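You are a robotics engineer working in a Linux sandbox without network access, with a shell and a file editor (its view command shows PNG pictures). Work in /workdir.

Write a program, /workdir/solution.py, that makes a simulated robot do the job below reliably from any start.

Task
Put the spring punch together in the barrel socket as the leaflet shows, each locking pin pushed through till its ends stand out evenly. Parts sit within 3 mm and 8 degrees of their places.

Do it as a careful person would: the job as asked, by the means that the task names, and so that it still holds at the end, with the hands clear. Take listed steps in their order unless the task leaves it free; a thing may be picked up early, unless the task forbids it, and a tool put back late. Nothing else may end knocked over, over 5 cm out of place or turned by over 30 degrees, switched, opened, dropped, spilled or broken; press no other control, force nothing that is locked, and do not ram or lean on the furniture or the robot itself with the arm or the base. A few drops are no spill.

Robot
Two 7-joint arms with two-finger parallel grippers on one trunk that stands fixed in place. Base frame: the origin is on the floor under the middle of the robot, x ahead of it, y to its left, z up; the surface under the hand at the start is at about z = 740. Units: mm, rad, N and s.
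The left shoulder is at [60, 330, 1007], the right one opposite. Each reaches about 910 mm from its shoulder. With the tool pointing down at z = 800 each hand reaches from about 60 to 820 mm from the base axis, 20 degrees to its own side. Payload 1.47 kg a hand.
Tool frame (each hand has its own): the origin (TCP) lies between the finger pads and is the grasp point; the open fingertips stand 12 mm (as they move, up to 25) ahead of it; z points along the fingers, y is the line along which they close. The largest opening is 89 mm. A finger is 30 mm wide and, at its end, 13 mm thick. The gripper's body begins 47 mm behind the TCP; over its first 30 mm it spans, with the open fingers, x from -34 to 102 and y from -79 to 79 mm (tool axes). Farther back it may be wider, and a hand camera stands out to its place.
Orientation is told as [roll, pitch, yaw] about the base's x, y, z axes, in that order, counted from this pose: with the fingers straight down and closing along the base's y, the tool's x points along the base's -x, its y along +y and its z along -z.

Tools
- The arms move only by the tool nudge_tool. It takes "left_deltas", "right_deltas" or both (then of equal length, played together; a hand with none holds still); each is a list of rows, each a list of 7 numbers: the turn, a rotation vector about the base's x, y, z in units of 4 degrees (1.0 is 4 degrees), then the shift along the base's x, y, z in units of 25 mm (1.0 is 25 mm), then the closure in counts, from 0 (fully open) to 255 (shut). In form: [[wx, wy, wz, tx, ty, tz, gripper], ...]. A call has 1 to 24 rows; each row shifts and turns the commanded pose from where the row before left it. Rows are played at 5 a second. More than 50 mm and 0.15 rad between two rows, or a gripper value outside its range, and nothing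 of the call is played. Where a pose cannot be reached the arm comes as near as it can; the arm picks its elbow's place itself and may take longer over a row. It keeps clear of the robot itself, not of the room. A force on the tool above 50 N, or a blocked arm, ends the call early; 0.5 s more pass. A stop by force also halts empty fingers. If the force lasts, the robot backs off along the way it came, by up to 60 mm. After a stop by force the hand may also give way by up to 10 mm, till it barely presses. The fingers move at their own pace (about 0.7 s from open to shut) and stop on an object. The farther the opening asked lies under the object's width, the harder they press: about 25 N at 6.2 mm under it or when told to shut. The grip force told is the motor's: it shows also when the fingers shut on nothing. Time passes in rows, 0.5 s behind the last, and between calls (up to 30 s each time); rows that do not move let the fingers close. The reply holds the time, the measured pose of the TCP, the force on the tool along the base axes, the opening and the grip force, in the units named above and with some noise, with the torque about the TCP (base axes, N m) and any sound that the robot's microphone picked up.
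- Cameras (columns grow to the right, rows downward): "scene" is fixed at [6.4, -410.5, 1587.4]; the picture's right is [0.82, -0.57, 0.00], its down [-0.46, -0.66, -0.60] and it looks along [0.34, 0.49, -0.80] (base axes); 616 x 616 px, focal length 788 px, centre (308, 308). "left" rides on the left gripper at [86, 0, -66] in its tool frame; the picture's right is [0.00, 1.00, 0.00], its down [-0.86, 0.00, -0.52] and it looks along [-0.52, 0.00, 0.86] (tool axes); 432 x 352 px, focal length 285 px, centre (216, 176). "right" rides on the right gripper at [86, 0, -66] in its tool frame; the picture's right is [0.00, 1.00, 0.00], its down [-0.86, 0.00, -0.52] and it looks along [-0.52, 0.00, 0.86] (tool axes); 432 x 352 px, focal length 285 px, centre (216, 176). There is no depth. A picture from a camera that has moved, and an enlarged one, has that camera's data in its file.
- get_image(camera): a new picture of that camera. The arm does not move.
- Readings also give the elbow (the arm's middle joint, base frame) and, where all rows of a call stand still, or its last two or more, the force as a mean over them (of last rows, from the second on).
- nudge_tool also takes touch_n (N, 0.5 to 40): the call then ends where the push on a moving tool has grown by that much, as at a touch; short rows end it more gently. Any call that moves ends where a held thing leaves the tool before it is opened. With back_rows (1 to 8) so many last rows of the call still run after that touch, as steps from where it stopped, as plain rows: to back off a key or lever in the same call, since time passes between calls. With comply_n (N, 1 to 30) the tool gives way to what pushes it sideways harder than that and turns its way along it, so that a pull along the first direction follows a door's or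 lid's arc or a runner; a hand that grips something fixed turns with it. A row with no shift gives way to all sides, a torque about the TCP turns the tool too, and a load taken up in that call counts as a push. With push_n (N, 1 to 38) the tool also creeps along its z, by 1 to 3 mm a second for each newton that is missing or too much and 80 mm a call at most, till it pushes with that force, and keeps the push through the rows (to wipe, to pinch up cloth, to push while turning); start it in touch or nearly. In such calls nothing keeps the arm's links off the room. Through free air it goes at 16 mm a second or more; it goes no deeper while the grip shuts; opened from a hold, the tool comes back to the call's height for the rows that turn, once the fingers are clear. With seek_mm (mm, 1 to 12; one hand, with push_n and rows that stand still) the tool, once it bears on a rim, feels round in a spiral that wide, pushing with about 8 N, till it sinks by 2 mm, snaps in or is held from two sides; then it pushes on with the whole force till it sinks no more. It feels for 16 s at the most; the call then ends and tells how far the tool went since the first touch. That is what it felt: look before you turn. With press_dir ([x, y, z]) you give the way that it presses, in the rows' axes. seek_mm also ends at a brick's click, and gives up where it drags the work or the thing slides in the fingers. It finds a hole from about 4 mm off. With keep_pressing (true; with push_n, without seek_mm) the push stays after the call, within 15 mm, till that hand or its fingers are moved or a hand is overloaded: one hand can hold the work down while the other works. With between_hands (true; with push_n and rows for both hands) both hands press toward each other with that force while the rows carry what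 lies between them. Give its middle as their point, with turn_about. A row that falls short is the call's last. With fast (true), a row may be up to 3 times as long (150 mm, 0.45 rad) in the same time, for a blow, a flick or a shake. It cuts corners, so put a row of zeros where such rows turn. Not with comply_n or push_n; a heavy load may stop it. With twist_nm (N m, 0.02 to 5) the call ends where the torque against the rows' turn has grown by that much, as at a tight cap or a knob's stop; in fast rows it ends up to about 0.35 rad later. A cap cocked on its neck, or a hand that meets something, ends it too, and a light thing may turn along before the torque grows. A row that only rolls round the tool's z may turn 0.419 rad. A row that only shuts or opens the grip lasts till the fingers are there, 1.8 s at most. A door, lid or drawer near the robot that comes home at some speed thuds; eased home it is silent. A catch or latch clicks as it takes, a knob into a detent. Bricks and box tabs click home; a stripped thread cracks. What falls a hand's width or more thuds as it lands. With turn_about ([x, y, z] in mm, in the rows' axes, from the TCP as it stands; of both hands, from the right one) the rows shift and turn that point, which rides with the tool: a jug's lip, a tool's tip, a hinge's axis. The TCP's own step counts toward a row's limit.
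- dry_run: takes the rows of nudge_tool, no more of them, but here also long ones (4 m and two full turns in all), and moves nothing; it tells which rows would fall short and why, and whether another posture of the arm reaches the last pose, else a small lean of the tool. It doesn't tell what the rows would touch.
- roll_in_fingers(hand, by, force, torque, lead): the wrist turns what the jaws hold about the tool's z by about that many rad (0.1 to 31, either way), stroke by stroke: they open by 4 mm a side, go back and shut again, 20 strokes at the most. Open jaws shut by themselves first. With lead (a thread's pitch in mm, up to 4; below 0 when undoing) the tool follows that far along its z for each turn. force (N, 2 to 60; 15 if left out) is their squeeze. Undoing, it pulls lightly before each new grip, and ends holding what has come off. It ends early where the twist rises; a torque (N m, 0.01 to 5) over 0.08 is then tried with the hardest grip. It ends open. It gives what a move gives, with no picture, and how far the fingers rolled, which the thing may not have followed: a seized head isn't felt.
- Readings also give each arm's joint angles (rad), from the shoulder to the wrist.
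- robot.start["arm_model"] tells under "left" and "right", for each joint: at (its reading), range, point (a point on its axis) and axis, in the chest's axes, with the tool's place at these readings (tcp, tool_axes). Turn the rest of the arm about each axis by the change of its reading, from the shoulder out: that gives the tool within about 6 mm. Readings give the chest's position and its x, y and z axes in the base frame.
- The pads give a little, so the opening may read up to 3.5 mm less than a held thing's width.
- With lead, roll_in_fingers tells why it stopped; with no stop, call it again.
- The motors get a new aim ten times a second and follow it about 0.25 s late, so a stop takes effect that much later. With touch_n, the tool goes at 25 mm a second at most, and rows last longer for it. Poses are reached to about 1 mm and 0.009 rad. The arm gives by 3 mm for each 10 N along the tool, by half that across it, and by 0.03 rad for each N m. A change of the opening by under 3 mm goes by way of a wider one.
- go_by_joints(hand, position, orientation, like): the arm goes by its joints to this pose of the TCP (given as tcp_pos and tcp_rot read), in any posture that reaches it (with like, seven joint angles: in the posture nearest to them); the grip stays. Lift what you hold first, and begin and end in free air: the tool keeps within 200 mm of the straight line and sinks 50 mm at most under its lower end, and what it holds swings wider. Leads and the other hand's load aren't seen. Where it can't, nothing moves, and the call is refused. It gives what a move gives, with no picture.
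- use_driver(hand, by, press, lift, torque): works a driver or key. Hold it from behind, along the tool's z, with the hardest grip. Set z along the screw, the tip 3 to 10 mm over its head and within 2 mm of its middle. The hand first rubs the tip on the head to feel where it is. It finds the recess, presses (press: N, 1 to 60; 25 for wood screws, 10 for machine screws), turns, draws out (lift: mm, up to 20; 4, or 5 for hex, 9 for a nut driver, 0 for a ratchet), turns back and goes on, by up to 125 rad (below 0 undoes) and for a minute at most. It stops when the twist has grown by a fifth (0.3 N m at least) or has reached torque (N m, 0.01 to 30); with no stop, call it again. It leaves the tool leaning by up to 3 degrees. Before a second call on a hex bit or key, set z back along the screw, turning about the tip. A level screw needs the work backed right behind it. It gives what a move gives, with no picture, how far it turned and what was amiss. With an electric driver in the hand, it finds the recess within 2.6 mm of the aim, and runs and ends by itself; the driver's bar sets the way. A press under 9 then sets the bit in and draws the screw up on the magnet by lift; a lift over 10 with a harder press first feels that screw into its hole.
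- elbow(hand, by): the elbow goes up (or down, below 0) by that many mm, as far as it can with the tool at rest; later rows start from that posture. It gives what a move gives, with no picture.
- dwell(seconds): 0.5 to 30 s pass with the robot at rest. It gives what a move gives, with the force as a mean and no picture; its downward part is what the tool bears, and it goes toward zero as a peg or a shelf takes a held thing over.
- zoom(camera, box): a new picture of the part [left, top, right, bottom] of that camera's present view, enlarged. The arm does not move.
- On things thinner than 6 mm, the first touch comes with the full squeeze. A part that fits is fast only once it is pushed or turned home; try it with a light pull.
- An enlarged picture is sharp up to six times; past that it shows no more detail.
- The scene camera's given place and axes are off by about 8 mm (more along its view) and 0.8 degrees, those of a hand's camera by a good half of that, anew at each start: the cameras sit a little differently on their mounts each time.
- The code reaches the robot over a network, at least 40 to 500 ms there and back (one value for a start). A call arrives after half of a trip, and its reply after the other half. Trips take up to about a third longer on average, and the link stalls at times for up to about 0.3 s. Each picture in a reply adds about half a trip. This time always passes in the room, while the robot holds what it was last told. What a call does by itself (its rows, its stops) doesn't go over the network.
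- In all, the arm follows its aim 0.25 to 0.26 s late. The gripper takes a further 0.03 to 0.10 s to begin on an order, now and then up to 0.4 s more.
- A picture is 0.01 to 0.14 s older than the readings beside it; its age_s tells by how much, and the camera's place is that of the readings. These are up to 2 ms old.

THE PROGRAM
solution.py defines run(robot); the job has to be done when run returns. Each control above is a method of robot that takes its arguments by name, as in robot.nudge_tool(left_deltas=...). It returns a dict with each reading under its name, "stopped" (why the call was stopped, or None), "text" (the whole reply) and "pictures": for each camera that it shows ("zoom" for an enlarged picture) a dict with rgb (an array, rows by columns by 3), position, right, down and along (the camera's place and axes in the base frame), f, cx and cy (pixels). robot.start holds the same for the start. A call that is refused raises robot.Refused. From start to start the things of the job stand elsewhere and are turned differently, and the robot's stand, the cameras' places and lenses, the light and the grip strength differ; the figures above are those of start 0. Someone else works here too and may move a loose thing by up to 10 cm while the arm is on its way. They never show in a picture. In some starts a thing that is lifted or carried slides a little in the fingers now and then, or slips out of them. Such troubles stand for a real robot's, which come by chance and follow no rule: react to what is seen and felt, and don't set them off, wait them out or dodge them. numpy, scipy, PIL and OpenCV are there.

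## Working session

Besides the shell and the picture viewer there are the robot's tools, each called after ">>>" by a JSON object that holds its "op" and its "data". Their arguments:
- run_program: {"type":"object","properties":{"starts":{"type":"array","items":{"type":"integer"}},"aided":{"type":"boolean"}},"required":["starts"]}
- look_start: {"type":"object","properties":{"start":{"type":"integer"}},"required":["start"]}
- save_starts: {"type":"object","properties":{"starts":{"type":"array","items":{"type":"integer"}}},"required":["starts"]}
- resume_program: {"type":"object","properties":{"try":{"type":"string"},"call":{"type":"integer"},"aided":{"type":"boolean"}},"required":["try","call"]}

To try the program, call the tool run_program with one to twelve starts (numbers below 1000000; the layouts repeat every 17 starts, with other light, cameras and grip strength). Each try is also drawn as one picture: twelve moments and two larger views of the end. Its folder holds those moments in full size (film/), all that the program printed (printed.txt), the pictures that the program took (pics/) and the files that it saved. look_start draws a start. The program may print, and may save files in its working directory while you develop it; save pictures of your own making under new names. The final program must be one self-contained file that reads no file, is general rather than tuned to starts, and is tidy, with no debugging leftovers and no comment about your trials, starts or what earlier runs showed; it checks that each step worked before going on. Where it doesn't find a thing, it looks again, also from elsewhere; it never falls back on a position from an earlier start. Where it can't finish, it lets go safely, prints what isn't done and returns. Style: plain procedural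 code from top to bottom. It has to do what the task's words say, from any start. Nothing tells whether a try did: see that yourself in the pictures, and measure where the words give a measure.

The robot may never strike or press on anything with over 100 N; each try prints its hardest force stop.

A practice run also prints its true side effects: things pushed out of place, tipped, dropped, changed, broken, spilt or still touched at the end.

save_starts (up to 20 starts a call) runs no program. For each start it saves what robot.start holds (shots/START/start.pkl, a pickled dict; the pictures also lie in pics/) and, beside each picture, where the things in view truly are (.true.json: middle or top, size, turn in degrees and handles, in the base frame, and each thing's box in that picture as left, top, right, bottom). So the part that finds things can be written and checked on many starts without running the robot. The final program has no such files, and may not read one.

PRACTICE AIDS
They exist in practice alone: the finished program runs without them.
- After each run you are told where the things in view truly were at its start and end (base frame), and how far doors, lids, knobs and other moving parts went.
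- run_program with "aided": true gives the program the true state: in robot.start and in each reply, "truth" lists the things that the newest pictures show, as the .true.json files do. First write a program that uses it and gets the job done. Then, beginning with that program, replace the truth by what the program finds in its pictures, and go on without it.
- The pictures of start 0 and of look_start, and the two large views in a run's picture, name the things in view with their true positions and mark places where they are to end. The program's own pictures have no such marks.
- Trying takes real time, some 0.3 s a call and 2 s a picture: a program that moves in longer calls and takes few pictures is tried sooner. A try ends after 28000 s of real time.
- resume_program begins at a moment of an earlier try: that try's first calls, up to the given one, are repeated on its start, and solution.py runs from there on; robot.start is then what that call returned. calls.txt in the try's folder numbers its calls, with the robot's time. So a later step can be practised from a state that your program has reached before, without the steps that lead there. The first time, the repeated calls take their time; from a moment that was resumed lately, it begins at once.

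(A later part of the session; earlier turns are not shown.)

View /workdir/runs/039_start297/film.png

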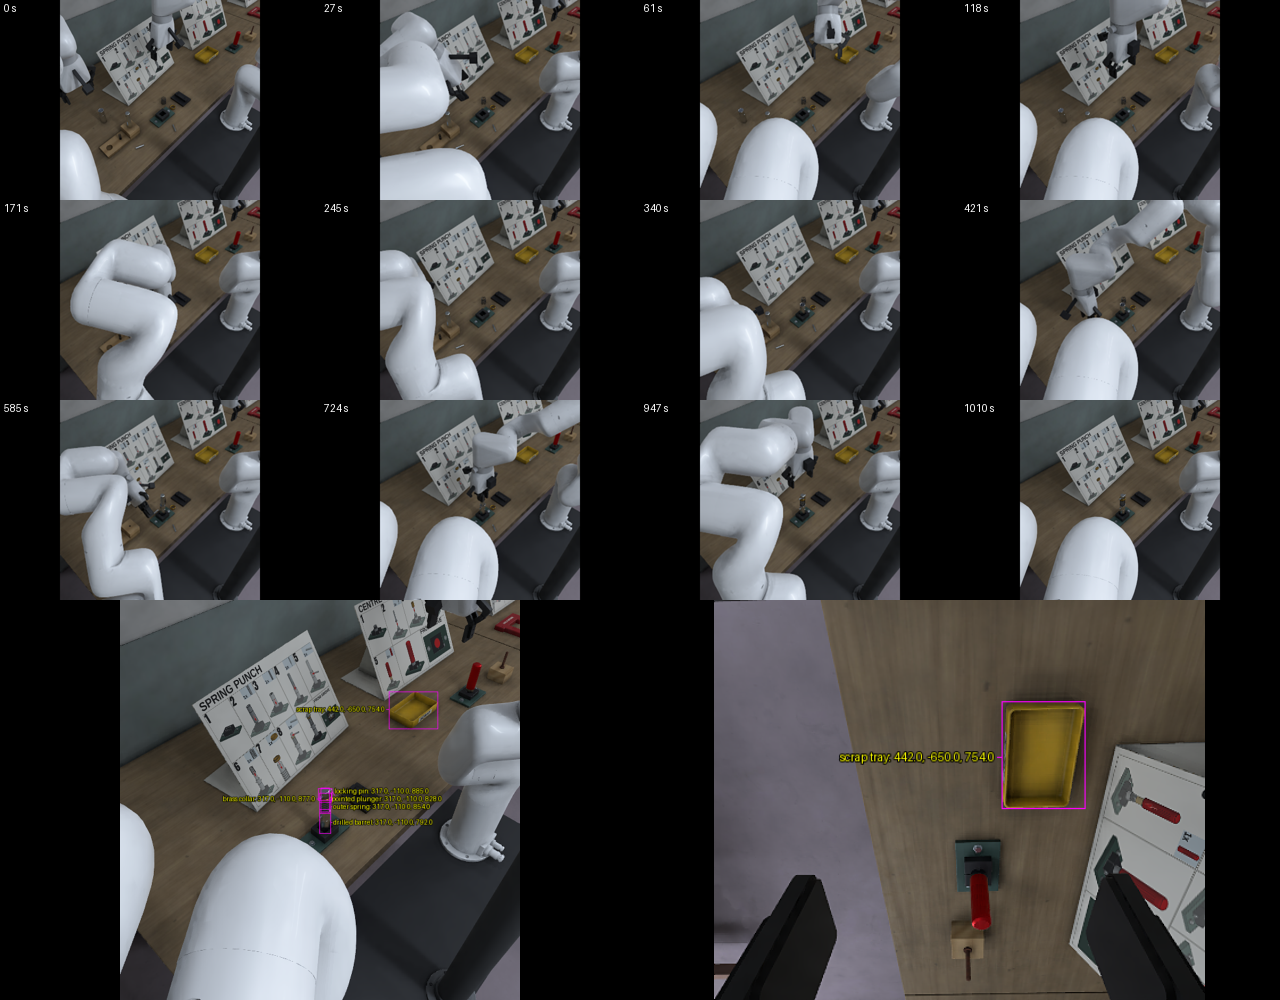

